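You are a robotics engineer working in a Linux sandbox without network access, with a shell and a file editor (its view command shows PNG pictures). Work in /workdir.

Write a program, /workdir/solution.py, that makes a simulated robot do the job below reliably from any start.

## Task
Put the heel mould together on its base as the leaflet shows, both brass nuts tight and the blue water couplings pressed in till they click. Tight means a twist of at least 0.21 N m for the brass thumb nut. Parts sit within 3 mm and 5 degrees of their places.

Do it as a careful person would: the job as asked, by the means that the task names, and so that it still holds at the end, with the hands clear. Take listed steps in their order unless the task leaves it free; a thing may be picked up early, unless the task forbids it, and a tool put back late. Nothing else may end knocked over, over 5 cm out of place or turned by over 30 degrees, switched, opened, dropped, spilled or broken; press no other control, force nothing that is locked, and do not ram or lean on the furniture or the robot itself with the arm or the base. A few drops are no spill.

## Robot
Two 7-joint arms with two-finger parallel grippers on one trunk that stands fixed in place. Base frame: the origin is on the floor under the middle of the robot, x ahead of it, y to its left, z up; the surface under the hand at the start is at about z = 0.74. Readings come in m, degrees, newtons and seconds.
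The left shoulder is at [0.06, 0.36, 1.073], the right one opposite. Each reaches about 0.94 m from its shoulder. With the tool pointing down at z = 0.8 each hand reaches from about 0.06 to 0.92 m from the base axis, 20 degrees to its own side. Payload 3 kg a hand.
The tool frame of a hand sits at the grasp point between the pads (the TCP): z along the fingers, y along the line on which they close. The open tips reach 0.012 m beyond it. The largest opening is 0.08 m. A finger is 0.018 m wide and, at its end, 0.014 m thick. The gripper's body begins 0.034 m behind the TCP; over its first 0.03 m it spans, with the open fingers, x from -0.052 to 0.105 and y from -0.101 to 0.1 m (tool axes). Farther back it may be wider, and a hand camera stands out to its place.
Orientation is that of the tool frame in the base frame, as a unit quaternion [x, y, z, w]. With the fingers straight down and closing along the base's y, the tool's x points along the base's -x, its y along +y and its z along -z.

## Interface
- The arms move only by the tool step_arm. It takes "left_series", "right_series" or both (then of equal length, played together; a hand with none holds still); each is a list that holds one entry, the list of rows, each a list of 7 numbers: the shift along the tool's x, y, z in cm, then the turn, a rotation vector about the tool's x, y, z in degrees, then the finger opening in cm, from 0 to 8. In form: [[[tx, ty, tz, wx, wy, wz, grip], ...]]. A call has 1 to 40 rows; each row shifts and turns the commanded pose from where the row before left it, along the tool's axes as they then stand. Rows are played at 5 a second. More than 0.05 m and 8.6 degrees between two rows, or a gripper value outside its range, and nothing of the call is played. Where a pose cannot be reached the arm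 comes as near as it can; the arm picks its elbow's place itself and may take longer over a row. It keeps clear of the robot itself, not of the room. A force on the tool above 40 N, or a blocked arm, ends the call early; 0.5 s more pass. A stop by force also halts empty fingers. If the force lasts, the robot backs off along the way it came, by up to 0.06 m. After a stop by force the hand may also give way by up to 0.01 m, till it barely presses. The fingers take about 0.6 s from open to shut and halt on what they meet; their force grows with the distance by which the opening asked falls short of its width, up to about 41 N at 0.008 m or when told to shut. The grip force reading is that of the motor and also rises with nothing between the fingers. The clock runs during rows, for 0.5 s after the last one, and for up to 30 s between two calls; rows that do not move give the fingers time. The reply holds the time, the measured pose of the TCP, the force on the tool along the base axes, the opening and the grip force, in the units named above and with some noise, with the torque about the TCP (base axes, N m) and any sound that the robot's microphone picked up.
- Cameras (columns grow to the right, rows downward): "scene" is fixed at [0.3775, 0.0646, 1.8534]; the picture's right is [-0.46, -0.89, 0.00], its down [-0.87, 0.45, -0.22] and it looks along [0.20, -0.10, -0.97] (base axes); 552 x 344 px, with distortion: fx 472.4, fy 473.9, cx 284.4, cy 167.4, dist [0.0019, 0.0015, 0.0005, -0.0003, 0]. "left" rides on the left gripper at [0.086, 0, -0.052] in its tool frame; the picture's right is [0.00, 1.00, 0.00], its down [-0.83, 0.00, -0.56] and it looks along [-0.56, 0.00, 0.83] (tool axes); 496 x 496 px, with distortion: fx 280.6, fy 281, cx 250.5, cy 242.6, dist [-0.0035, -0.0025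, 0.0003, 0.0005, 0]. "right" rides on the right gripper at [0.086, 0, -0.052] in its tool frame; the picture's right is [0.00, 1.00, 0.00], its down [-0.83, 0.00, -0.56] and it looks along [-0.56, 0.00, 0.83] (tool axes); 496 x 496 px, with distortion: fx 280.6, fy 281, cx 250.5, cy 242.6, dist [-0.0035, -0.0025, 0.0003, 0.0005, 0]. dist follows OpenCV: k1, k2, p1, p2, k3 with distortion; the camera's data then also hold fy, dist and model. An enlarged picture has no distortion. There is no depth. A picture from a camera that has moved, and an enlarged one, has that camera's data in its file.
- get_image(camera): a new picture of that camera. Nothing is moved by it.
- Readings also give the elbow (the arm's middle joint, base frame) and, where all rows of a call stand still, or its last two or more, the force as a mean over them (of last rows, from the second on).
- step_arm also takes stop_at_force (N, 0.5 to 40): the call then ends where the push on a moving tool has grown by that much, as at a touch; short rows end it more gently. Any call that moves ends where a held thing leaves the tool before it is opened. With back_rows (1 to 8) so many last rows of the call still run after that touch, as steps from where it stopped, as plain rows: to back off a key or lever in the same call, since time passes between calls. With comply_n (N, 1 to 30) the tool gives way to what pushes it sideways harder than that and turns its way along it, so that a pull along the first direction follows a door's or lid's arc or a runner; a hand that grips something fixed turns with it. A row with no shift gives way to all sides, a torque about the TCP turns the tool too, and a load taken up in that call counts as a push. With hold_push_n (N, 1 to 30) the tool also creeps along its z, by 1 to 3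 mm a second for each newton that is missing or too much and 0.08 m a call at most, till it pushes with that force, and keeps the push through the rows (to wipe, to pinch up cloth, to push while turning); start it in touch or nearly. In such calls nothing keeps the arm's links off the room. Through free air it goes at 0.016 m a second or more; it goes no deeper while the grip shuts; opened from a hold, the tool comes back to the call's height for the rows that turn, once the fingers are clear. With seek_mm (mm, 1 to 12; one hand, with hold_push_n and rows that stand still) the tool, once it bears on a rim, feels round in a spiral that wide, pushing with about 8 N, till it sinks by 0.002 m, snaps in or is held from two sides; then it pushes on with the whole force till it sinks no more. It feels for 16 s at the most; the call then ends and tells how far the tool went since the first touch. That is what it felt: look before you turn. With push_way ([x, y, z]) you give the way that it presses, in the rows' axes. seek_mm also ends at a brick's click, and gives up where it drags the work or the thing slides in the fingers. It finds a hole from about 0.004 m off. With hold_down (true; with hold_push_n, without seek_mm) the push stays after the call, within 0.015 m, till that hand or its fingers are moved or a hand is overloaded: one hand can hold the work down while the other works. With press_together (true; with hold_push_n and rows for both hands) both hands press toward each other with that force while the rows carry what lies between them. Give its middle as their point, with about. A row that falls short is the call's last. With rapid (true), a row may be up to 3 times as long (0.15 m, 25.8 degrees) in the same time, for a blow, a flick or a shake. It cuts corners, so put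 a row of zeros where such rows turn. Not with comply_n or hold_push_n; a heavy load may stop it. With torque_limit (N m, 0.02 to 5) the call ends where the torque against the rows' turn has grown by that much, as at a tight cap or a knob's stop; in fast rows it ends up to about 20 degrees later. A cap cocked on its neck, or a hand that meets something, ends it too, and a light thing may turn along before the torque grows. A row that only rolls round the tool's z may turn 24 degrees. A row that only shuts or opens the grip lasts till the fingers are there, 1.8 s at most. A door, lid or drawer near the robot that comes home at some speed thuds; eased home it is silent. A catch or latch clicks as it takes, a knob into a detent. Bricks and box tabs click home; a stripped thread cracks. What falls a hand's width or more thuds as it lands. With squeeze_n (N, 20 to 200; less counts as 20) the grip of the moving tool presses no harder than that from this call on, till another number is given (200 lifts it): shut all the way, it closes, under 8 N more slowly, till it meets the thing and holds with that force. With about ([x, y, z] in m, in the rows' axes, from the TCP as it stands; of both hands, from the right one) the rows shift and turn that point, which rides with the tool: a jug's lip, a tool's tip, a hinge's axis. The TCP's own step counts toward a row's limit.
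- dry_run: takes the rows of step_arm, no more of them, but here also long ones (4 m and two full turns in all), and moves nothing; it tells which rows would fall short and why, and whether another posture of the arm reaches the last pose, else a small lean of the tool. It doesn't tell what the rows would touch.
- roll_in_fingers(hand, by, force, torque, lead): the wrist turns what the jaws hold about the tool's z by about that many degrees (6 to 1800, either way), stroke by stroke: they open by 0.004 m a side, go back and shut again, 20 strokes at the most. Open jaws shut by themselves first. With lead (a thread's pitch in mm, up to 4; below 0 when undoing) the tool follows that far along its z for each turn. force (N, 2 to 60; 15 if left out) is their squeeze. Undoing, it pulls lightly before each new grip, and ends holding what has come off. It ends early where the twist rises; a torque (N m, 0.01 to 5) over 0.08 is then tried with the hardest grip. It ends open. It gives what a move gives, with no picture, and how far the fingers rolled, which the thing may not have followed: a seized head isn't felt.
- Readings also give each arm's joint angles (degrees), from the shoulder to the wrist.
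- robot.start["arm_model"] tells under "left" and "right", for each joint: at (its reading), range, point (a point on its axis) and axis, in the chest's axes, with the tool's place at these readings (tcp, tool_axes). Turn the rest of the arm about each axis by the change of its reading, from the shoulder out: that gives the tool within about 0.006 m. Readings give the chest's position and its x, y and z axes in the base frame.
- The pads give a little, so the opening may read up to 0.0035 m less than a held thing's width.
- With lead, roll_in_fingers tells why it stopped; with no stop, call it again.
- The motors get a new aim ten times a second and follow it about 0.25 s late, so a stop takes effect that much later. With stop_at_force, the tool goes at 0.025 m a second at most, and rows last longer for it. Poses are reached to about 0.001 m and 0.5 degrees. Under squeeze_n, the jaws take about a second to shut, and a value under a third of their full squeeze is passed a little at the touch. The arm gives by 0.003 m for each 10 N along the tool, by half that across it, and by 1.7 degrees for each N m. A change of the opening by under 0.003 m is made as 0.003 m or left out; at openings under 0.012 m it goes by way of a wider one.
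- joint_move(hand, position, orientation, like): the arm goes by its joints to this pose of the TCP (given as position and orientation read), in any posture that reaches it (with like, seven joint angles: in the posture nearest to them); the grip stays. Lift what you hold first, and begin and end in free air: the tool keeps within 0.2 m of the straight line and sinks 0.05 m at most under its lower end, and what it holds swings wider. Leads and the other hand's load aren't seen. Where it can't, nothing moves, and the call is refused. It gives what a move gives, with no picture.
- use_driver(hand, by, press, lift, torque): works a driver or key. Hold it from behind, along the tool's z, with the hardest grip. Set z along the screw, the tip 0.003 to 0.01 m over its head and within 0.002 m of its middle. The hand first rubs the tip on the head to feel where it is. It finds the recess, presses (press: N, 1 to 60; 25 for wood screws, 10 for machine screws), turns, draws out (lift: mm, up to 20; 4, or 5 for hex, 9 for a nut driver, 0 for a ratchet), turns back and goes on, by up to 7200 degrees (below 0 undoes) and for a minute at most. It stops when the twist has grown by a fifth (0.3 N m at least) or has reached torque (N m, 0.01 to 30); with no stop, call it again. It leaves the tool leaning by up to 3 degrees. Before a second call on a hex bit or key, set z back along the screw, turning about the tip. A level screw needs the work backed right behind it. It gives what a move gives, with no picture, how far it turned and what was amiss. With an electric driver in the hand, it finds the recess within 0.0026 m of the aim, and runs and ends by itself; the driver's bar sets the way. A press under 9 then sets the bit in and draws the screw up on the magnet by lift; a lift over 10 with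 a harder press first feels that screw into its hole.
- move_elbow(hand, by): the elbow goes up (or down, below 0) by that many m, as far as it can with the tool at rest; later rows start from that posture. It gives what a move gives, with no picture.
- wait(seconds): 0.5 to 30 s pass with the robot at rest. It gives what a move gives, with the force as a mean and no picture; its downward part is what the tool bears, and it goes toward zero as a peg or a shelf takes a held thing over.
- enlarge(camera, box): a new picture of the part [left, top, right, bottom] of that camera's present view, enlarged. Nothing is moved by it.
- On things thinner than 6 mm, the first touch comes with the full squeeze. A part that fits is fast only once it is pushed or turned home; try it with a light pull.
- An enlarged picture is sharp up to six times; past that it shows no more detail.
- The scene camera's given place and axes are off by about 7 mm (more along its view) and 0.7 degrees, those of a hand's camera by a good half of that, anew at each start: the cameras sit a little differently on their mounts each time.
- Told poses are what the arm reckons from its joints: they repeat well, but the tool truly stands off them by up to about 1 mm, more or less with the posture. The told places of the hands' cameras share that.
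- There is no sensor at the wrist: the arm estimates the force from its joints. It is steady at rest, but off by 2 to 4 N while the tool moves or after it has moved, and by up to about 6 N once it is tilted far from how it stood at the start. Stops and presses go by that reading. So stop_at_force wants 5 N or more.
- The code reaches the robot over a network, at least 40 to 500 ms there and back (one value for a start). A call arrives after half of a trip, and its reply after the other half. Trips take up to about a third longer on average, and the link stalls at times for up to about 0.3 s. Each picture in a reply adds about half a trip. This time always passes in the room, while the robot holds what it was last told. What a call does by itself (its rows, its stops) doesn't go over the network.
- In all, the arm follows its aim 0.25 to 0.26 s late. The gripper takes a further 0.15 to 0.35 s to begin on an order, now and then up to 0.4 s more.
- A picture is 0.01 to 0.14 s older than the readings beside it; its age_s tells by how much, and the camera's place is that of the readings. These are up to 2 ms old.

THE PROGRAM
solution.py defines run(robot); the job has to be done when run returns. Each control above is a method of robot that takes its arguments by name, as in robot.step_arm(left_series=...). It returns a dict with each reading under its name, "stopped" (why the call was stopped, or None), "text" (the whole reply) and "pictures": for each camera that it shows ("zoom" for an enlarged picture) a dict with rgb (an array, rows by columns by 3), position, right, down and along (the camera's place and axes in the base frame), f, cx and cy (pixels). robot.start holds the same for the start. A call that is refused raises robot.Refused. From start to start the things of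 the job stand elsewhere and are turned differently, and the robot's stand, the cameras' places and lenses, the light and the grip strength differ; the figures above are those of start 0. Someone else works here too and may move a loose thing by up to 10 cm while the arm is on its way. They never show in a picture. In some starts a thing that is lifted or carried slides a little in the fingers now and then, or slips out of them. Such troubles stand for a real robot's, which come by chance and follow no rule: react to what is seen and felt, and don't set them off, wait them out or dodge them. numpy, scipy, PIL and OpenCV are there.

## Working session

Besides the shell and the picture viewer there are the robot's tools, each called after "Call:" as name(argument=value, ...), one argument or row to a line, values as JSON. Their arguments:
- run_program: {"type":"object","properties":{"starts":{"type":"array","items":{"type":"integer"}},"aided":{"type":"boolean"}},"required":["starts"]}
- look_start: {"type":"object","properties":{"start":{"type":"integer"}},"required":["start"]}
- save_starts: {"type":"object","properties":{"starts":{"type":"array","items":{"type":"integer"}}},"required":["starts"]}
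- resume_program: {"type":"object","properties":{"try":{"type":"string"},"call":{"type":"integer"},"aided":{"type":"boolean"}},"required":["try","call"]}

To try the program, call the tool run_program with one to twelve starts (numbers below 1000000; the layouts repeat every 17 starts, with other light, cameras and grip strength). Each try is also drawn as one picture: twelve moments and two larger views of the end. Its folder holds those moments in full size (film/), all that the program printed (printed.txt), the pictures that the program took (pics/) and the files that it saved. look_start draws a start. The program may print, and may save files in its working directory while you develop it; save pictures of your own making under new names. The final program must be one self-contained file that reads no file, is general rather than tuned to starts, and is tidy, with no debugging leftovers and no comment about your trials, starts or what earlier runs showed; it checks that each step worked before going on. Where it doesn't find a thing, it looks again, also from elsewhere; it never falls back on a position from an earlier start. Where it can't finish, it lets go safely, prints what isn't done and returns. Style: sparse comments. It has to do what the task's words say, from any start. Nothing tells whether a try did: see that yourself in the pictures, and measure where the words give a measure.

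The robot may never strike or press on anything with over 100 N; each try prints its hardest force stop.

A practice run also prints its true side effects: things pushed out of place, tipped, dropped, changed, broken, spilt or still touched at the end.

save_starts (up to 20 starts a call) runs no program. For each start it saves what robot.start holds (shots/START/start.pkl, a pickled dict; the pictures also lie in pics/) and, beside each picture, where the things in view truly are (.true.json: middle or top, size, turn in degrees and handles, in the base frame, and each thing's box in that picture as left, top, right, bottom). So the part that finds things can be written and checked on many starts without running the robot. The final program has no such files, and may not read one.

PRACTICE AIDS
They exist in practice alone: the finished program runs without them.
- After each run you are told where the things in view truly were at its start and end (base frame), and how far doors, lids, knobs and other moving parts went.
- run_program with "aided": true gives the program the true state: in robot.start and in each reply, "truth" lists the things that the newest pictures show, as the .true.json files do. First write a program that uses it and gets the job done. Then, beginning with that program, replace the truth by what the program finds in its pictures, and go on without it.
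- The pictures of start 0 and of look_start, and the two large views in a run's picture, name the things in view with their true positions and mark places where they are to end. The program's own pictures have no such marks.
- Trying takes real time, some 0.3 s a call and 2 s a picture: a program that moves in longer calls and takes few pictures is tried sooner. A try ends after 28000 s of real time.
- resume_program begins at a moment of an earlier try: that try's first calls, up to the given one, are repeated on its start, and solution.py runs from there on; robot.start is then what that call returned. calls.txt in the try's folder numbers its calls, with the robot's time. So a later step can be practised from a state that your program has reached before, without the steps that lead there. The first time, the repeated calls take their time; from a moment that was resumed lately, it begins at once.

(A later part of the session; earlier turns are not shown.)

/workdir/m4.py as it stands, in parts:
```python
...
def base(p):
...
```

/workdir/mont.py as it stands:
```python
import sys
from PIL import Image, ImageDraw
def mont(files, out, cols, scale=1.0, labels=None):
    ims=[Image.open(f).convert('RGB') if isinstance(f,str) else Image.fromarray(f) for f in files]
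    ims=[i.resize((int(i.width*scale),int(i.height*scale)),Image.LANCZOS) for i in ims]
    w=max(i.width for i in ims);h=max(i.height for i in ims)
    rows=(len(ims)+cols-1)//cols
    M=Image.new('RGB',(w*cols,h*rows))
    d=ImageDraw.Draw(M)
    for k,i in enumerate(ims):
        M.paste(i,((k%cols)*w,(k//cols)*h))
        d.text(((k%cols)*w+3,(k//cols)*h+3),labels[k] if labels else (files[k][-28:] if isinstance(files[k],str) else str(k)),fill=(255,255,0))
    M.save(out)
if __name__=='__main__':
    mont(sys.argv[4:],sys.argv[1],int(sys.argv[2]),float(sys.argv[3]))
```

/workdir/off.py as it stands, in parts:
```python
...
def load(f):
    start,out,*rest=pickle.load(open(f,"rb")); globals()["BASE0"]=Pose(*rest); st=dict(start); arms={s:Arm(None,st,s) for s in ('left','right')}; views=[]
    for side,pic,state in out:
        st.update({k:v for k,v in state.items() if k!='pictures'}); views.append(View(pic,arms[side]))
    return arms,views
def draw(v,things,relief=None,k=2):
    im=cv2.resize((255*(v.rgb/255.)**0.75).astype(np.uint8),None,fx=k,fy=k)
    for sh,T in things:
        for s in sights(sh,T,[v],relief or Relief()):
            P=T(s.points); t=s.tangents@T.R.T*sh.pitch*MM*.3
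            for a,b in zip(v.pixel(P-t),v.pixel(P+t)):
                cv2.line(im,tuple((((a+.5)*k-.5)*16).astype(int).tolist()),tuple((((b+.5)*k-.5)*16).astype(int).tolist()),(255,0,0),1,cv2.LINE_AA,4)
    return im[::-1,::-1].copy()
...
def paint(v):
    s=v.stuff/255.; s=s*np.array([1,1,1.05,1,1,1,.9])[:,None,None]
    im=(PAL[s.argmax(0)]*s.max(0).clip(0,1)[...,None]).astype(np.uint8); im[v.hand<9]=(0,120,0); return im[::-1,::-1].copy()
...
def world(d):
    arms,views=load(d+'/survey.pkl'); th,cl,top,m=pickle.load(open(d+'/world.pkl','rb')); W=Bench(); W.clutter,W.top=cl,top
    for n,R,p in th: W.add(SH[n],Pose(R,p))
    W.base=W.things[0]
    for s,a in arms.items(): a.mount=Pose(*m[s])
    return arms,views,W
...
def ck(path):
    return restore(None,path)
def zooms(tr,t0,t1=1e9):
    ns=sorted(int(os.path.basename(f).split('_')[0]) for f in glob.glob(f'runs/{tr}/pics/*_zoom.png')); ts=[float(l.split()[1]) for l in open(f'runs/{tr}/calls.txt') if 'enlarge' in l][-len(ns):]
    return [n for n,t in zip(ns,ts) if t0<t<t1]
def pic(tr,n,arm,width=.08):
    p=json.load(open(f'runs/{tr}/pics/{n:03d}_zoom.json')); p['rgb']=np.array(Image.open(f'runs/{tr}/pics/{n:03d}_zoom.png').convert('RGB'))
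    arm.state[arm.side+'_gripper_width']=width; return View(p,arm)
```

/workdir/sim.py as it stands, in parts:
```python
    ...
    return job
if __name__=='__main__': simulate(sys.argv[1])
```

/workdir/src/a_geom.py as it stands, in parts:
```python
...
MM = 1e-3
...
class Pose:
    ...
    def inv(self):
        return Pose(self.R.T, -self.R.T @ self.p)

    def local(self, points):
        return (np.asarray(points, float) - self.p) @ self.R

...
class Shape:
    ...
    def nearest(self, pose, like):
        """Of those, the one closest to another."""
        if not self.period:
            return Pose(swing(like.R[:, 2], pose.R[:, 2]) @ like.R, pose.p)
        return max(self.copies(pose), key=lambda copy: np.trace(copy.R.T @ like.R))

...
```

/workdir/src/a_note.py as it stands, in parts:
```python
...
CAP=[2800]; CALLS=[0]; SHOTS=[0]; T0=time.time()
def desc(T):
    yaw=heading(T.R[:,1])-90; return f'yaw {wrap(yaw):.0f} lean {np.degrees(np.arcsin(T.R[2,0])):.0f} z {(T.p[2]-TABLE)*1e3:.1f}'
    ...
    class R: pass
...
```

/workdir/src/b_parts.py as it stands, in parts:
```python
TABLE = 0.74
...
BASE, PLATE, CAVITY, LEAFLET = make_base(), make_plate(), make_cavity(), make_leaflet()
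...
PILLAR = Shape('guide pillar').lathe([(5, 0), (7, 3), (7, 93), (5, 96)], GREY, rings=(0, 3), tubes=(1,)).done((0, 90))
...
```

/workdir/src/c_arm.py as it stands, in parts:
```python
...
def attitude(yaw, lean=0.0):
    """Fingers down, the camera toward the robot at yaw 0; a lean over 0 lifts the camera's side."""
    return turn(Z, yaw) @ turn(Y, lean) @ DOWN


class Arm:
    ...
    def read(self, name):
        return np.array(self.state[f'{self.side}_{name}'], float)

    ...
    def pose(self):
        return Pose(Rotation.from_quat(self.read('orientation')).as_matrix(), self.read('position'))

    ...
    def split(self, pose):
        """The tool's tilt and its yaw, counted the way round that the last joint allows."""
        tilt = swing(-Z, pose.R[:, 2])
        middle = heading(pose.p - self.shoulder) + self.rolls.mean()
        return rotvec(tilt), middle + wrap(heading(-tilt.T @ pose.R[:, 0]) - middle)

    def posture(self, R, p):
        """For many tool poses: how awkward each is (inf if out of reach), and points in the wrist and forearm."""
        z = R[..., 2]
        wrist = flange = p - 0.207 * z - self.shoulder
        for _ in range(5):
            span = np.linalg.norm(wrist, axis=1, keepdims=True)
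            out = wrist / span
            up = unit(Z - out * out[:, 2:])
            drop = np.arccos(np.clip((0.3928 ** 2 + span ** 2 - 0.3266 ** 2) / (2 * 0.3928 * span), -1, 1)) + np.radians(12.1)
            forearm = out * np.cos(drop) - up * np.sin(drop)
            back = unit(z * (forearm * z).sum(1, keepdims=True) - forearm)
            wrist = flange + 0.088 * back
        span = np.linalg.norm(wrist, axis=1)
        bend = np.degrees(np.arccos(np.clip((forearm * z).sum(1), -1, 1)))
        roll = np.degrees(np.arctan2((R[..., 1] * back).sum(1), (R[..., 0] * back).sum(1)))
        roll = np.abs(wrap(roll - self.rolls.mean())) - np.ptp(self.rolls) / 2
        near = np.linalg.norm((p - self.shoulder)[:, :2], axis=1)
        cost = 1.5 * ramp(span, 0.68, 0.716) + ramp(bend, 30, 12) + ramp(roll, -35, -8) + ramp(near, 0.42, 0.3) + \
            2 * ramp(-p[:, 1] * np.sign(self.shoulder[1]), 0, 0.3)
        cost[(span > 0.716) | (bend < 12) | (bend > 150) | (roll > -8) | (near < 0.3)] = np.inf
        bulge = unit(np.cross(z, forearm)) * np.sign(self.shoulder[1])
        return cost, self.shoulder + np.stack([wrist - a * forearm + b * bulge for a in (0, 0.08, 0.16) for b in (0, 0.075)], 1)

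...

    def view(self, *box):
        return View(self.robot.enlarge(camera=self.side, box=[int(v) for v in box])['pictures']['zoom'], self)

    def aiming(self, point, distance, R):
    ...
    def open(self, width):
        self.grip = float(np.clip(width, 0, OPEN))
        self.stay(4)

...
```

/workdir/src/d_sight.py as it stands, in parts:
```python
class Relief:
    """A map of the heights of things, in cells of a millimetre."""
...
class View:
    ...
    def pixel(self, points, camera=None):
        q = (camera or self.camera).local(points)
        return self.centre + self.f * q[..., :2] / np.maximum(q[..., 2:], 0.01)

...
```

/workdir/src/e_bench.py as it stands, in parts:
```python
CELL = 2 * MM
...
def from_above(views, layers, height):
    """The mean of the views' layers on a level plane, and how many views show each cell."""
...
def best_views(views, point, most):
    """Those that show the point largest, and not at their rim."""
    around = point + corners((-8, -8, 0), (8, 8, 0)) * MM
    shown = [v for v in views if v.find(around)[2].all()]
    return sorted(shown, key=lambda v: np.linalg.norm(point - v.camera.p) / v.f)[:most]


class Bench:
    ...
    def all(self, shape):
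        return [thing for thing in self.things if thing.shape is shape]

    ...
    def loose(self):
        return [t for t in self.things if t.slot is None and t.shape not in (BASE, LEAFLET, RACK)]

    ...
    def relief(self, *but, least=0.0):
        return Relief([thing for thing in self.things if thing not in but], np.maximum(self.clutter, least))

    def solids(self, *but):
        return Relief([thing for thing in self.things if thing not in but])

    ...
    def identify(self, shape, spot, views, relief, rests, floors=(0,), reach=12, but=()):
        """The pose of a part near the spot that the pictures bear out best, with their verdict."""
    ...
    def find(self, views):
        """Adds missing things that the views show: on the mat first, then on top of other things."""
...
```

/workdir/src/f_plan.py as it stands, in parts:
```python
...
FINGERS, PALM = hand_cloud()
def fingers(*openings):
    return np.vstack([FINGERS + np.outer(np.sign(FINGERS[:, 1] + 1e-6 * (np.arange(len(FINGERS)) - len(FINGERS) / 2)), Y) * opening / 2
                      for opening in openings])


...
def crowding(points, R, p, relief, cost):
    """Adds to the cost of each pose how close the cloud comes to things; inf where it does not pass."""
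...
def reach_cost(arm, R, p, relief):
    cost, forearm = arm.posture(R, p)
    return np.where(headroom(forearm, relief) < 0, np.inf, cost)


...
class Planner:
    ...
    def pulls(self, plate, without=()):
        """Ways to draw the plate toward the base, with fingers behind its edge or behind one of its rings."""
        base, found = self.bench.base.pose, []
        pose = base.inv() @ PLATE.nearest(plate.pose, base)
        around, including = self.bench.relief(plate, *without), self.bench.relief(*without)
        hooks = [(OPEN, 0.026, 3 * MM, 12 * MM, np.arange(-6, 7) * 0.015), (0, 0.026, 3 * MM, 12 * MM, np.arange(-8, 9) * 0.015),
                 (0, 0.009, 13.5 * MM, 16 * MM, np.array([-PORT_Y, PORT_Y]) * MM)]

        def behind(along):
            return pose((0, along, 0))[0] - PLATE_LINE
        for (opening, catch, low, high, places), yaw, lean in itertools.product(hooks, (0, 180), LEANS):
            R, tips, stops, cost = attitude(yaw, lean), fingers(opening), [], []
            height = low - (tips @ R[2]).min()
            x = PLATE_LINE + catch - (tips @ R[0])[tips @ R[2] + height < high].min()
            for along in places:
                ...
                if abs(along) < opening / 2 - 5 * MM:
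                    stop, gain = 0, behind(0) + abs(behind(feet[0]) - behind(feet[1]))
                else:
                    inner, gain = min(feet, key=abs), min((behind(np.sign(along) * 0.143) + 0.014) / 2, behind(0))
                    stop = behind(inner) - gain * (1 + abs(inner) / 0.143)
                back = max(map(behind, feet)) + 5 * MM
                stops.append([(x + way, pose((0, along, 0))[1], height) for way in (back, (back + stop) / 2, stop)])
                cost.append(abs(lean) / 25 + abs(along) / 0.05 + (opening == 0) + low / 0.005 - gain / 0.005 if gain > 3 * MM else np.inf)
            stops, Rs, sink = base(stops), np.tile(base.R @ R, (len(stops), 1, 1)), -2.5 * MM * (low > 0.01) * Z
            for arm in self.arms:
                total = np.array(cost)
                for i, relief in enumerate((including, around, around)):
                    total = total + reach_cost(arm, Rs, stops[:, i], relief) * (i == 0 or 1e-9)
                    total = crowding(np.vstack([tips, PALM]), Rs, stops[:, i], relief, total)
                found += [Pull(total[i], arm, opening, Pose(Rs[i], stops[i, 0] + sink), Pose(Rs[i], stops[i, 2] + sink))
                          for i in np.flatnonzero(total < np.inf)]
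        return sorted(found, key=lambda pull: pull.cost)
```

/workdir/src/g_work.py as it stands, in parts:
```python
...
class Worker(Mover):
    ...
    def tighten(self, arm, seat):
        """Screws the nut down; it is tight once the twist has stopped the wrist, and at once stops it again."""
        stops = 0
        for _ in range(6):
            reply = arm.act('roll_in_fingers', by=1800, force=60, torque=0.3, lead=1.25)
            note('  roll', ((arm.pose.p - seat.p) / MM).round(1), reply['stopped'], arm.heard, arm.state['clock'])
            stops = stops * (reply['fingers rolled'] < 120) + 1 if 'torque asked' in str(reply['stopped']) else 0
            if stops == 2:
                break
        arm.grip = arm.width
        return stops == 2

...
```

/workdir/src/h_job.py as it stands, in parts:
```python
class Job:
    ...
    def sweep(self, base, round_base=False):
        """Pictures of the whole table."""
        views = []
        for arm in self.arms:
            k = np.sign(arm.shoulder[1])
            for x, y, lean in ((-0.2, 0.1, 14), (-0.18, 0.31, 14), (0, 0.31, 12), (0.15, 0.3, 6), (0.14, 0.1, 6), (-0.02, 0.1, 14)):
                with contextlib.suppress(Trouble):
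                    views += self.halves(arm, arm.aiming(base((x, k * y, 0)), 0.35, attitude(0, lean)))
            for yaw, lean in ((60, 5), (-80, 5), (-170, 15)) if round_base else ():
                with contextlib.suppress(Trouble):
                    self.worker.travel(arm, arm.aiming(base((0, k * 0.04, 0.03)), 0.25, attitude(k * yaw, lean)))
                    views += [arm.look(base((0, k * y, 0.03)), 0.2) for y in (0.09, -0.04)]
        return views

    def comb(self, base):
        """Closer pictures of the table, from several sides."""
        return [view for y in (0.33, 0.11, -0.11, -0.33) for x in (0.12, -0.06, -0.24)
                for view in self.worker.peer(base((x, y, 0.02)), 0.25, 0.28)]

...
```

View /workdir/v/a.png

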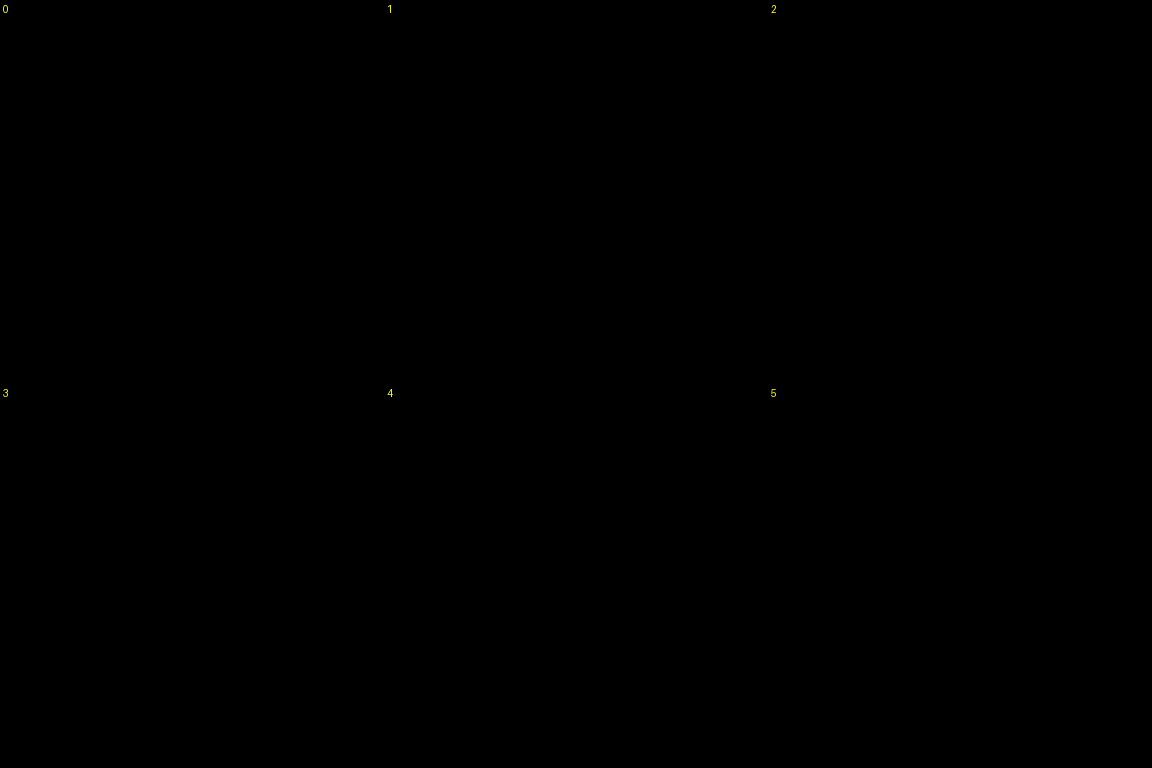

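```bash
cd /workdir && cat > t10.py <<'E'
exec(open('off.py').read())
ims=[]
for d,L in (('runs/013_start24',7),('runs/013_start19',2)):
    arms,v,W=world(d)
    ch=[from_above(v,[(x.rgb[...,c].astype(np.float32),x.hand>1) for x in v],0)[0] for c in range(3)]
    im=np.dstack(ch).astype(np.uint8); cs,_=cv2.findContours(W.top,0,1); cv2.drawContours(im,cs,-1,(255,0,0),1); ims.append(im[::-1,::-1].copy())
    p=json.load(open(f'shots/{L}/pics/000_scene.json')); rgb=np.array(Image.open(f'shots/{L}/pics/000_scene.png').convert('RGB'))
    cam=Pose(np.transpose([p['right'],p['down'],p['along']]),p['position']); lens=np.c_[p['f']*np.eye(3)[:,:2],[p['cx'],p['cy'],1]]
    H=lens@np.c_[cam.R[1]*CELL,cam.R[0]*CELL,cam.local(np.r_[Relief.LOW,TABLE])]
    im=cv2.warpPerspective(rgb,H,(750,525),flags=cv2.WARP_INVERSE_MAP|cv2.INTER_LINEAR); cv2.drawContours(im,cs,-1,(255,0,0),1); ims.append(im[::-1,::-1].copy())
mont(ims,'v/a.png',2,0.9)
import collections
for L in range(17):
    T={}
    for f in glob.glob(f'shots/{L}/pics/*.true.json'):
        for x in json.load(open(f))['things']: T[tuple(x['centre'])]=x['name']
    P=np.array([c for c,n in T.items() if any(k in n for k in ('plate','pin','block','core','pillar','thumb','sprue','coupl'))])
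    d=[x for x in glob.glob('runs/01[23]_start*') if int(x.split('start')[1])%17==L][0]; th=pickle.load(open(d+'/world.pkl','rb')); b=th[0][0][2]; r,c=np.nonzero(th[2])
    print(L,'base',b[:2].round(3),'parts',P.min(0)[:2],P.max(0)[:2],'top',(Relief.LOW+np.array([r.min(),c.min()])*CELL).round(3),(Relief.LOW+np.array([r.max(),c.max()])*CELL).round(3))
E
python3 t10.py
```

```text
0 base [0.635 0.005] parts [ 0.418 -0.337] [0.803 0.305] top [ 0.224 -0.622] [0.902 0.364]
1 base [0.685 0.105] parts [ 0.47  -0.255] [0.903 0.418] top [ 0.272 -0.522] [0.956 0.466]
2 base [0.735 0.104] parts [ 0.522 -0.225] [0.925 0.448] top [ 0.322 -0.518] [1.014 0.468]
3 base [0.684 0.006] parts [ 0.425 -0.348] [0.876 0.312] top [ 0.272 -0.63 ] [0.956 0.362]
4 base [0.685 0.056] parts [ 0.474 -0.28 ] [0.831 0.375] top [ 0.284 -0.58 ] [0.964 0.412]
5 base [ 0.636 -0.145] parts [ 0.419 -0.467] [0.856 0.169] top [ 0.236 -0.75 ] [0.92  0.214]
6 base [0.686 0.004] parts [ 0.459 -0.291] [0.875 0.269] top [ 0.276 -0.618] [0.96  0.364]
7 base [ 0.634 -0.144] parts [ 0.368 -0.443] [0.907 0.182] top [ 0.222 -0.75 ] [0.902 0.224]
8 base [ 0.635 -0.044] parts [ 0.316 -0.395] [0.854 0.235] top [ 0.226 -0.67 ] [0.912 0.314]
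9 base [ 0.634 -0.045] parts [ 0.37  -0.377] [0.916 0.252] top [ 0.23  -0.672] [0.91  0.314]
10 base [ 0.636 -0.045] parts [ 0.379 -0.38 ] [0.793 0.296] top [ 0.232 -0.672] [0.916 0.316]
11 base [ 0.634 -0.044] parts [ 0.386 -0.374] [0.832 0.274] top [ 0.224 -0.682] [0.904 0.306]
12 base [ 0.636 -0.044] parts [ 0.411 -0.435] [0.884 0.238] top [ 0.228 -0.674] [0.91  0.316]
13 base [0.634 0.055] parts [ 0.354 -0.28 ] [0.752 0.38 ] top [ 0.228 -0.58 ] [0.908 0.41 ]
14 base [0.634 0.054] parts [ 0.338 -0.28 ] [0.837 0.367] top [ 0.224 -0.566] [0.91  0.414]
15 base [ 0.635 -0.044] parts [ 0.417 -0.375] [0.896 0.272] top [ 0.234 -0.674] [0.916 0.31 ]
16 base [0.685 0.056] parts [ 0.431 -0.306] [0.863 0.355] top [ 0.276 -0.576] [0.96  0.414]
```

View /workdir/v/a.png

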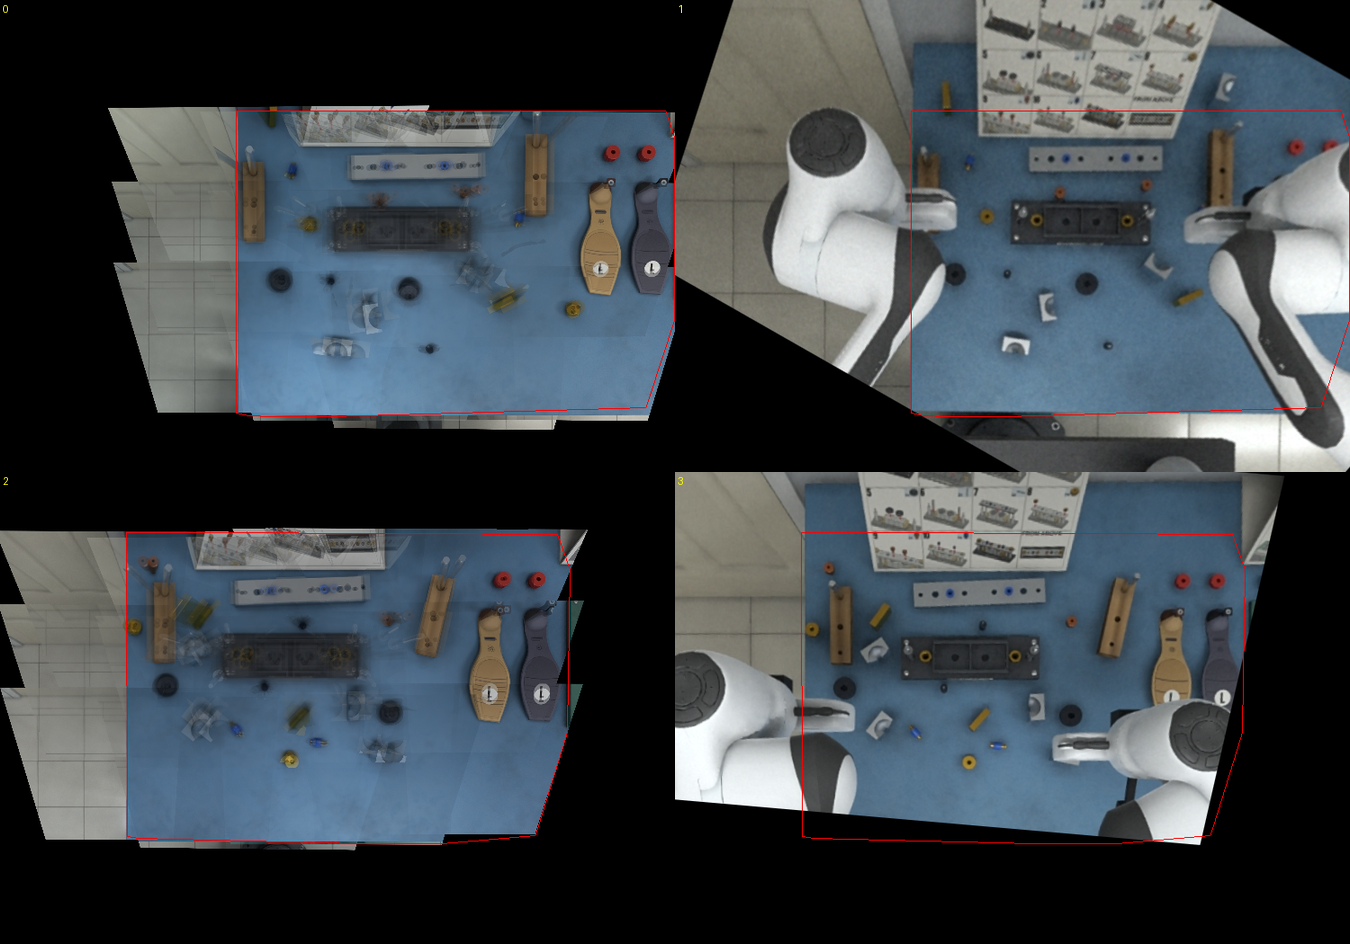

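```bash
cd /workdir && cat > ed.py <<'E'
def sub(f,a,b):
    f='/workdir/src/'+f; s=open(f).read(); assert s.count(a)==1,(f,a,s.count(a)); open(f,'w').write(s.replace(a,b))
def between(f,a,b,new):
    f='/workdir/src/'+f; s=open(f).read(); assert s.count(a)==1,(f,a); i=s.index(a); j=s.index(b,i+1) if b else len(s); open(f,'w').write(s[:i]+new+s[j:])
E
python3 - <<'E'
from ed import *
sub('h_job.py',"(0.15, 0.3, 6), (0.14, 0.1, 6), (-0.02, 0.1, 14)):","(0.15, 0.3, 6), (0.25, 0.3, -2),\n                               (0.14, 0.1, 6), (-0.02, 0.1, 14)):")
sub('h_job.py',"for x in (0.12, -0.06, -0.24)","for x in (0.2, 0.04, -0.12, -0.28)")
E
cat > t10.py <<'E'
exec(open('off.py').read())
arms,v,W=world('runs/013_start19'); P=Planner(W,list(arms.values())); pl=W.all(PLATE)[0]; B=W.base.pose
for t in W.things: print(t.shape.name,B.local(t.middle).round(3)[:2],end='; ')
print()
for t in W.loose():
    x,y,_=B.local(t.middle)
    if t is not pl and 0.04<x<0.14 and abs(y)<.17: W.things.remove(t)
inc=W.relief(); arm=arms['left']; pose=B.inv()@PLATE.nearest(pl.pose,B)
for along in (0.13,0.1,0.064):
  for yaw in range(-180,180,15):
    row=''
    for lean in (-45,-40,-35,-30,-25,-20,-15,15,20,25,30,35,40,45):
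        R,tips=attitude(yaw,lean),fingers(0); h=0.003-(tips@R[2]).min(); x=0.026-(tips@R[0])[tips@R[2]+h<0.012].min()
        p=B(pose((0,along,0))+(x+0.005,0,h))[None]; Rs=(B.R@R)[None]
        c=arm.posture(Rs,p)[0][0]; c2=reach_cost(arm,Rs,p,inc)[0]; f=crowding(tips,Rs,p,inc,np.zeros(1))[0]; g=crowding(PALM,Rs,p,inc,np.zeros(1))[0]
        row+=' .' if c==np.inf else ' a' if c2==np.inf else ' f' if f==np.inf else ' p' if g==np.inf else ' O'
    if row.strip(' .'): print(along,f'{yaw:5d}',row)
E
python3 t10.py
```

```text
base [0. 0.]; leaflet [ 0.195 -0.   ]; rack [ 0.085 -0.317]; rack [0.07  0.281]; cover plate [ 0.143 -0.021]; guide pillar [ 0.144 -0.33 ]; guide pillar [0.13  0.281]; cavity block [-0.213 -0.203]; cavity block [-0.149  0.192]; cavity block [-0.111 -0.14 ]; cavity block [0.009 0.203]; seat core [-0.125 -0.22 ]; seat core [-0.064  0.274]; locking block [0.086 0.194]; locking block [-0.136 -0.02 ]; thumb nut [0.063 0.343]; thumb nut [-0.226  0.002]; sprue bush [ 0.074 -0.217]; sprue bush [0.19  0.304]; water coupling [-0.19  -0.062]; water coupling [-0.159  0.121]; core pin [-0.066  0.057]; core pin [ 0.071 -0.028]; 
0.13  -180  . . . . . . . . . . a a . a
0.13  -165  . . . . . . . . . . . a a a
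0.13   -45  f . . . . . . . . . . . . .
0.13   -30  a a a . . . . . . . . . . .
0.13   -15  a . a a . . . . . . . . . .
0.13     0  a . a a . . . . . . . . . .
0.13    15  a a a . . . . . . . . . . .
0.13   135  . . . . . . . . . . . . . a
0.13   165  . . . . . . . . . . a a . a
0.1  -180  . . . . . . . . . . a a a a
0.1  -165  . . . . . . . . . . . . a a
0.1   -30  a a a . . . . . . . . . . .
0.1   -15  . . a a . . . . . . . . . .
0.1     0  a a a a . . . . . . . . . .
0.1    15  a a . . . . . . . . . . . .
0.1   165  . . . . . . . . . . . a . .
0.064  -180  . . . . . . . . . . . . a a
0.064   -15  . a . . . . . . . . . . . .
0.064     0  a a . . . . . . . . . . . .
0.064   165  . . . . . . . . . . . . a .
```

```bash
cd /workdir && cat > t10.py <<'E'
exec(open('off.py').read())
arms,v,W=world('runs/013_start19'); P=Planner(W,list(arms.values())); pl=W.all(PLATE)[0]; B=W.base.pose
for t in W.loose():
    x,y,_=B.local(t.middle)
    if t is not pl and 0.04<x<0.14 and abs(y)<.17: W.things.remove(t)
inc=W.relief(); aro=W.relief(pl); arm=arms['left']; pose=B.inv()@PLATE.nearest(pl.pose,B)
for back,rel in ((0.005,inc),(0.008,inc),(-0.02,aro),(-0.045,aro)):
  for yaw in range(-180,180,15):
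    row=''
    for lean in (-45,-40,-35,-30,-25,-20,-15,15,20,25,30,35,40,45):
        R,tips=attitude(yaw,lean),fingers(0); h=0.0135-(tips@R[2]).min(); x=0.009-(tips@R[0])[tips@R[2]+h<0.016].min()
        p=B(pose((0,.064,0))+(x+back,0,h))[None]; Rs=(B.R@R)[None]
        c=arm.posture(Rs,p)[0][0]; c2=reach_cost(arm,Rs,p,rel)[0]; f=crowding(tips,Rs,p,rel,np.zeros(1))[0]; g=crowding(PALM,Rs,p,rel,np.zeros(1))[0]
        row+=' .' if c==np.inf else ' a' if c2==np.inf else ' p' if g==np.inf else ' f' if f==np.inf else ' O'
    if row.strip(' .') and (abs(yaw)<40 or abs(yaw)>140): print(back,f'{yaw:5d}',row)
E
python3 t10.py
```

```text
0.005  -180  . . . . . . . . . f f f a a
0.005  -165  . . . . . . . . . . f f f f
0.005  -150  . . . . . . . . . . . . . f
0.005   -30  a p p f . . . . . . . . . .
0.005   -15  a . p p f . . . . . . . . .
0.005     0  a a p p f . . . . . . . . .
0.005    15  p p p p . . . . . . . . . .
0.005    30  p . . . . . . . . . . . . .
0.005   165  . . . . . . . . . f f f . a
0.008  -180  . . . . . . . . . f f f a a
0.008  -165  . . . . . . . . . . f f f f
0.008  -150  . . . . . . . . . . . . . f
0.008   -30  a p f f . . . . . . . . . .
0.008   -15  a . p p . . . . . . . . . .
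0.008     0  a a p p f . . . . . . . . .
0.008    15  p p p p . . . . . . . . . .
0.008    30  p . . . . . . . . . . . . .
0.008   165  . . . . . . . . . f f f . a
-0.02  -180  . . . . . . . O O O O O O O
-0.02  -165  . . . . . . . . O O O O O p
-0.02  -150  . . . . . . . . . O O O O O
-0.02   -30  p p p p O O . . . . . . . .
-0.02   -15  p . . p p O O . . . . . . .
-0.02     0  p p p p p O O . . . . . . .
-0.02    15  p p p p p O . . . . . . . .
-0.02    30  p p p p p . . . . . . . . .
-0.02   165  . . . . . . . O O O O . . O
-0.045  -180  . . . . . . . O O O O O p p
-0.045  -165  . . . . . . . O O O p p p p
-0.045  -150  . . . . . . . O O O O O O p
-0.045   -30  p p p p p O O . . . . . . .
-0.045   -15  p p . . p O O . . . . . . .
-0.045     0  p p p p O O O . . . . . . .
-0.045    15  p p p p p O O . . . . . . .
-0.045    30  p p p p p O O . . . . . . .
-0.045   150  . . . . . . . O . . . . . .
-0.045   165  . . . . . . . O O O . . p p
```

```bash
cd /workdir && python3 - <<'E'
from ed import *
sub('f_plan.py',"(0, 0.009, 13.5 * MM, 16 * MM, np.array","(0, 0.009, 15 * MM, 19 * MM, np.array")
sub('f_plan.py',"-2.5 * MM * (low > 0.01) * Z","-3.5 * MM * (low > 0.01) * Z")
sub('c_arm.py',"for _ in range(5):","for _ in range(6):")
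sub('c_arm.py',"            wrist = flange + 0.088 * back\n","            wrist = 0.3 * wrist + 0.7 * (flange + 0.088 * back)\n")
E
for d in 013_start19 013_start18 012_start46; do python3 sim.py runs/$d | sed 's/array//; s/  */ /g' | cut -c1-150; done
```

```text
--- runs/013_start19 layout 2 missing []
core pin [0.806 0.076] 0 > (([0.4, 0. ]), 0) left 1.2 yaw -180 lean 15 z 18.6 > yaw 0 lean 15 z 18.8 1s
pull left 2.3 0 yaw 180 lean 25 z 26.1 0.045 1s
cover plate [0.85 0.079] 0 > (([0.43, 0.23]), 0) left 6.2 yaw 103 lean 30 z 17.0 > yaw 73 lean 30 z 16.4 0s
sprue bush [0.926 0.408] 0 > t +32 mm left 3.6 yaw -165 lean 25 z 35.9 > yaw 45 lean 25 z 111.6 0s
water coupling [0.545 0.041] 89 > t +64 mm left 3.9 yaw 85 lean 35 z 16.3 > yaw -60 lean -55 z 116.7 0s
water coupling [0.576 0.224] 90 > t -64 mm left 5.1 yaw -141 lean 30 z 16.2 > yaw -60 lean -60 z 118.5 0s
OK
--- runs/013_start18 layout 1 missing []
sprue bush [0.751 0.193] 0 > (([0.32, 0.01]), 0) left 1.5 yaw 15 lean 15 z 31.8 > yaw -15 lean 15 z 31.9 1s
water coupling [ 0.759 -0.024] 89 > (([0.35, 0.14]), 89) right 2.2 yaw 150 lean 0 z 17.1 > yaw 0 lean 0 z 16.9 1s
water coupling [0.78 0.041] 89 > (([ 0.35, -0.12]), 89) left 2.2 yaw 173 lean 8 z 18.1 > yaw 8 lean 8 z 17.9 1s
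pull left -6.4 0.08 yaw 180 lean 25 z 17.6 0.051 1s
cover plate [0.78 0.1 ] 0 > (([ 0.41, -0.33]), 0) left 6.5 yaw -90 lean 0 z 16.8 > yaw -75 lean 0 z 16.8 1s
cavity block [ 0.904 -0.255] 0 > (([ 0.46, -0.02]), 0) right 3.9 yaw -174 lean 20 z 25.8 > yaw 6 lean 20 z 25.9 1s
locking block [0.609 0.019] 0 > t -69 mm right 5.0 yaw 119 lean 0 z 50.4 > yaw 90 lean -0 z 70.2 1s
water coupling [0.372 0.142] 89 > t +64 mm left 4.2 yaw 0 lean 35 z 16.3 > yaw -60 lean -55 z 116.7 0s
water coupling [ 0.356 -0.134] 89 > t -64 mm right 4.6 yaw -82 lean 35 z 16.3 > yaw 75 lean -55 z 116.7 0s
OK
--- runs/012_start46 layout 12 missing ['water coupling']
thumb nut [ 0.699 -0.131] 0 > (([0.31, 0.04]), 0) right 1.6 yaw 0 lean 0 z 19.3 > yaw 0 lean 0 z 19.1 1s
pull right -4.2 0.08 yaw 0 lean -15 z 16.9 0.035 1s
cover plate [ 0.731 -0.045] 0 > (([0.36, 0.19]), 0) right 2.8 yaw 90 lean 0 z 13.8 > yaw 30 lean 0 z 13.8 0s
locking block [ 0.884 -0.342] 0 > t -69 mm right 5.7 yaw 66 lean -20 z 39.5 > yaw 90 lean -20 z 59.5 0s
water coupling [ 0.525 -0.408] 89 > (([0.42, 0.02]), 89) right 1.8 yaw 99 lean 25 z 17.2 > yaw 24 lean 25 z 17.6 1s
water coupling [0.43 0. ] 89 > t -64 mm right 3.9 yaw -66 lean 35 z 16.3 > yaw 60 lean -55 z 116.7 0s
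SEARCH water coupling
STUCK
```

```bash
cd /workdir && cat > t11.py <<'E'
exec(open('off.py').read())
tr='020_start57'; job=ck(tr+'/ck_750.2.pkl'); W=job.bench; print(W.leads)
ns=zooms(tr,750,891); print(ns)
def views_of(tr,ns,job):
    out=[]
    for n in ns:
        p=json.load(open(f'runs/{tr}/pics/{n:03d}_zoom.json'))
        for a in job.arms:
            if a.side in json.dumps({k:v for k,v in p.items() if isinstance(v,str)}): out.append(pic(tr,n,a))
    return out
if __name__=='__main__':
    print({k:v for k,v in json.load(open(f'runs/{tr}/pics/{ns[0]:03d}_zoom.json')).items() if isinstance(v,str)})
    V=views_of(tr,ns,job); p=np.array([.554,-.131,.747]); ims=[]
    for v in best_views(V,p,4):
        u=495-v.pixel(p); print(V.index(v))
        for im in (draw(v,[],None,1),paint(v)): ims.append(cv2.resize(cv2.getRectSubPix(im,(220,220),(float(u[0]),float(u[1]))),None,fx=1.5,fy=1.5))
    mont(ims,'v/a.png',4,1)
E
python3 t11.py
```

```text
[array([ 0.54425671, -0.1201533 ,  0.85045204])]
[480, 483, 488, 491, 494, 498, 501, 504, 507, 510, 513, 516, 519, 522, 528, 531, 534, 537, 540, 543, 546, 549, 552, 556, 559, 562]
{}Traceback (most recent call last):
  File "/workdir/t11.py", line 17, in <module>
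    mont(ims,'v/a.png',4,1)
    ~~~~^^^^^^^^^^^^^^^^^^^
  File "/workdir/mont.py", line 6, in mont
    w=max(i.width for i in ims);h=max(i.height for i in ims)
ValueError: max() iterable argument is empty
```

View /workdir/v/a.png

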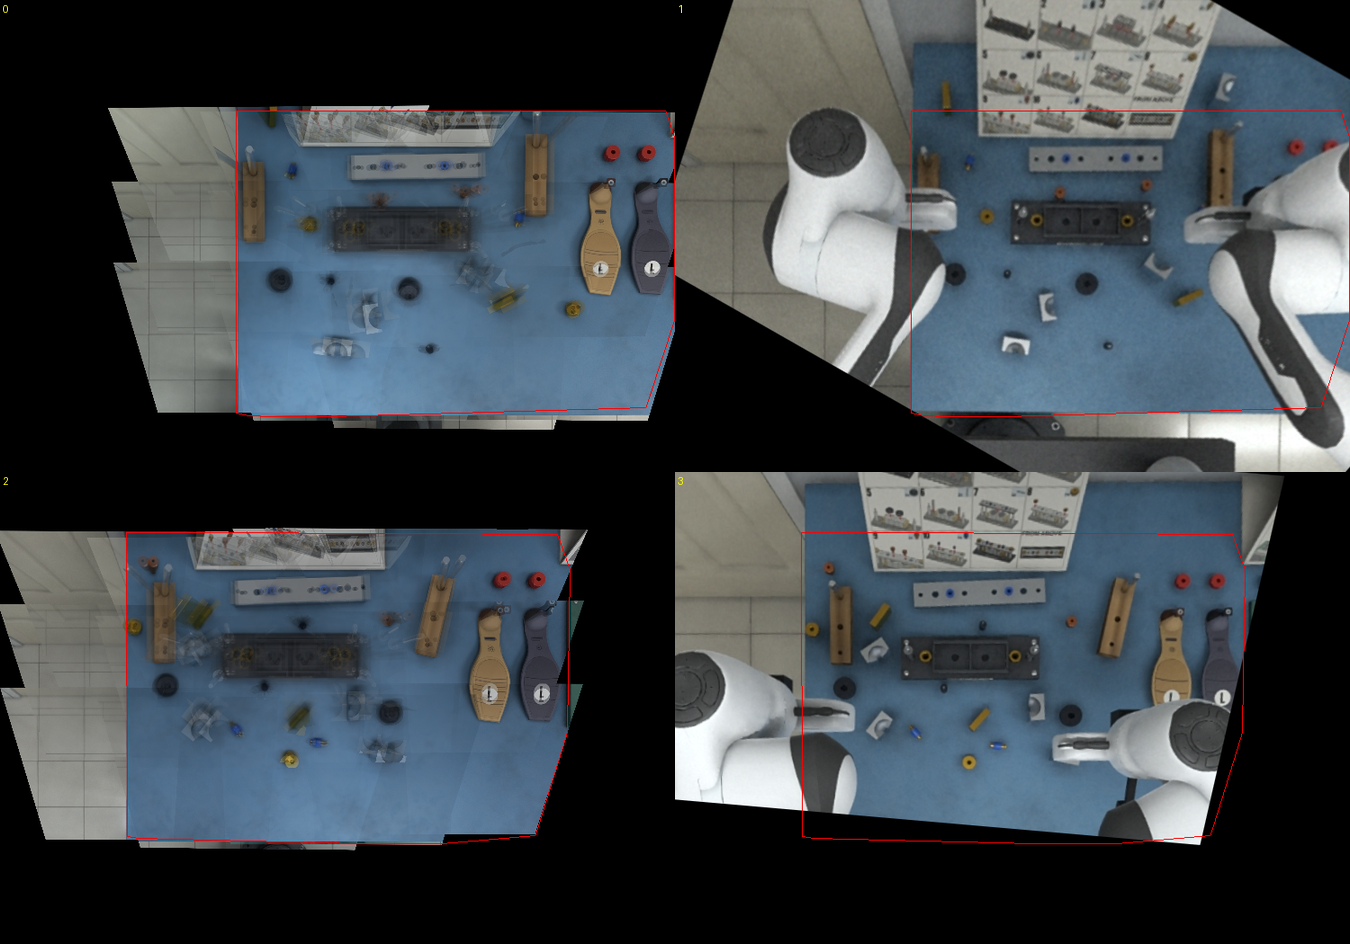

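```bash
cd /workdir && python3 - <<'E'
from ed import *
sub('c_arm.py',"    def view(self, *box):\n","    def view(self, *box):\n        note_view(self)\n")
sub('a_note.py',"def desc(T):","def note_view(arm):\n    with open('views.txt','a') as f: print(arm.side,arm.width,arm.state['clock'],file=f)\ndef desc(T):")
E
cat >> off.py <<'E'
def views_of(tr,job,t0,t1=1e9):
    ns=sorted(int(os.path.basename(f).split('_')[0]) for f in glob.glob(f'runs/{tr}/pics/*_zoom.png')); A={a.side:a for a in job.arms}
    if os.path.exists(f'runs/{tr}/views.txt'):
        L=[l.split() for l in open(f'runs/{tr}/views.txt')]
        return [pic(tr,n,A[s],float(w)) for n,(s,w,t) in zip(ns[-len(L):],L) if t0<float(t)<t1]
    return [pic(tr,n,A['left' if json.load(open(f'runs/{tr}/pics/{n:03d}_zoom.json'))['position'][1]>0.03 else 'right']) for n in zooms(tr,t0,t1)]
E
cat > t11.py <<'E'
exec(open('off.py').read())
tr='020_start57'; job=ck(tr+'/ck_750.2.pkl'); W=job.bench
V=views_of(tr,job,750,891); p=np.array([.554,-.131,.747]); ims=[]
for v in best_views(V,p,4):
    u=495-v.pixel(p); print(V.index(v))
    for im in (draw(v,[],None,1),paint(v)): ims.append(cv2.resize(cv2.getRectSubPix(im,(220,220),(float(u[0]),float(u[1]))),None,fx=1.5,fy=1.5))
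mont(ims,'v/a.png',4,1)
E
python3 t11.py
```

```text
19
17
16
1
```

View /workdir/v/a.png

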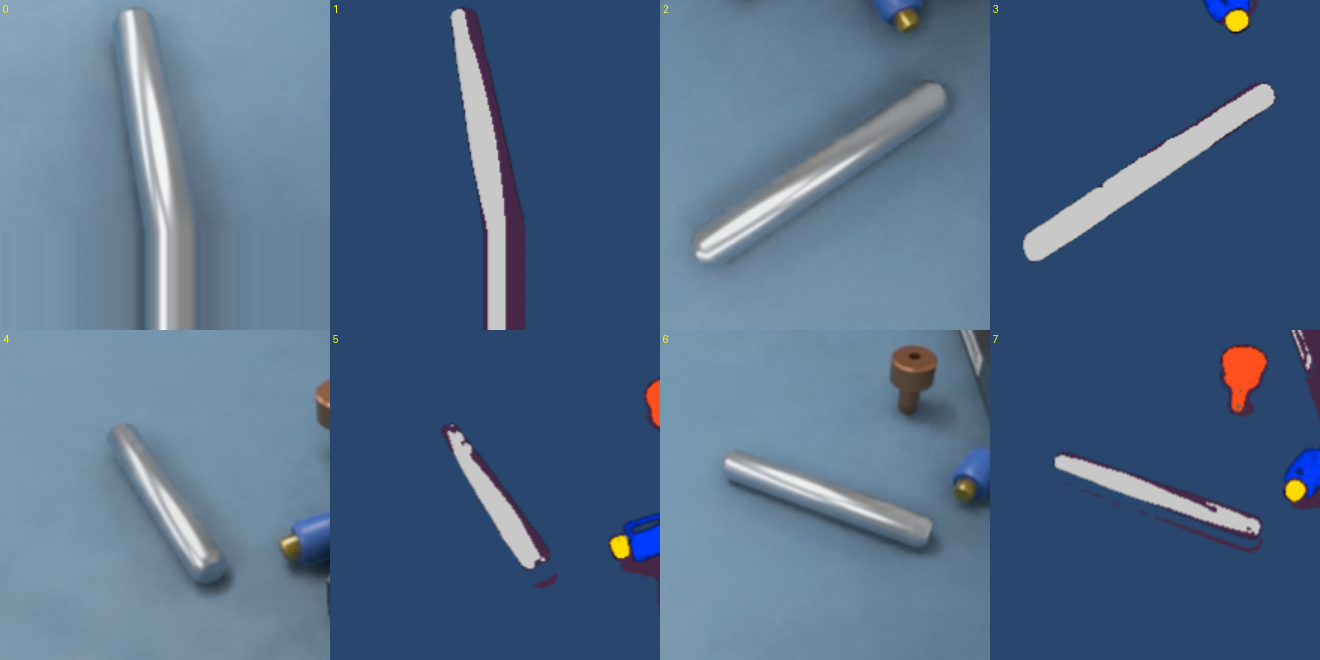

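```bash
cd /workdir && cat > t11.py <<'E'
exec(open('off.py').read())
tr='020_start57'; job=ck(tr+'/ck_750.2.pkl'); W=job.bench
V=views_of(tr,job,750,891); p=np.array([.554,-.131,.747])
for VV in (V[:2],V[:5],V[5:]):
    t=time.time(); ve,po=W.identify(PILLAR,p,VV,W.solids(),PILLAR.rests[1:]); print(ve,po and po(PILLAR.middle).round(4),time.time()-t)
    _p=peaks
    def peaks(*a):
        r=_p(*a); print('peaks',np.round(r,3).tolist()); return r
    n=len(W.things); t=time.time(); W.find(VV); peaks=_p; print(len(W.things)-n,time.time()-t); del W.things[n:]
E
python3 t11.py
```

```text
Verdict(edges=np.float64(0.38624325581960134), colours=np.float64(0.8450282190027345), weight=np.float64(1.6667363324271123)) [ 0.5532 -0.132   0.7469] 0.2570018768310547
peaks [[0.574, -0.144], [0.538, -0.126], [0.324, 0.35], [0.704, 0.352]]
  no guide pillar [0.696  0.3656 0.788 ] 0 0.38 0.5 -0.7 0.0 False
peaks [[0.656, 0.132], [0.65, 0.102], [0.664, 0.162], [0.642, 0.072], [0.634, 0.042], [0.604, -0.108]]
  no guide pillar [ 0.6045 -0.1207  0.788 ] 0 0.23 0.94 0.64 0.23 True
  no guide pillar [0.6743 0.1612 0.8073] 0 0.33 0.5 -1.46 0.48 True
  no guide pillar [0.642  0.0345 0.8051] 2 0.2 0.5 -3.64 0.57 True
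  no guide pillar [0.6591 0.0943 0.809 ] 1 0.08 0.5 -4.27 0.67 True
0 1.9430077075958252
Verdict(edges=np.float64(0.38624325581960134), colours=np.float64(0.8450282190027345), weight=np.float64(1.6667363324271123)) [ 0.5532 -0.132   0.7469] 0.16545939445495605
  pillar? [0.7551 0.2673 0.7442] 0.1 0.06 -7.35
peaks [[0.574, -0.144], [0.538, -0.126], [0.324, 0.35]]
peaks [[0.714, 0.162], [0.642, 0.072], [0.648, 0.102], [0.634, 0.042], [0.716, 0.112], [0.716, 0.138]]
  no guide pillar [0.642  0.0345 0.8051] 2 0.2 0.5 -3.64 0.57 True
0 1.5394577980041504
Verdict(edges=np.float64(0.6267813530299715), colours=np.float64(0.7879781928569216), weight=np.float64(4.3342902918180455)) [ 0.5524 -0.1337  0.7471] 0.3639359474182129
  pillar? [ 0.8137 -0.2915  0.7448] 0.15 0.08 -7.55
  pillar? [ 0.6965 -0.2681  0.7447] 0.05 0.03 -8.65
  pillar? [0.7546 0.2684 0.7442] 0.31 0.5 -1.68
peaks [[0.594, -0.434], [0.578, -0.146], [0.532, -0.122]]
peaks [[0.598, -0.43], [0.652, -0.028], [0.64, 0.012], [0.772, 0.134], [0.788, -0.048], [0.882, 0.138]]
  no guide pillar [0.8824 0.1412 0.7592] 90 0.4 0.9 2.19 0.04 True
  no guide pillar [ 0.5874 -0.4409  0.7472] 90 0.3 0.43 -3.17 0.15 True
0 6.276194095611572
```

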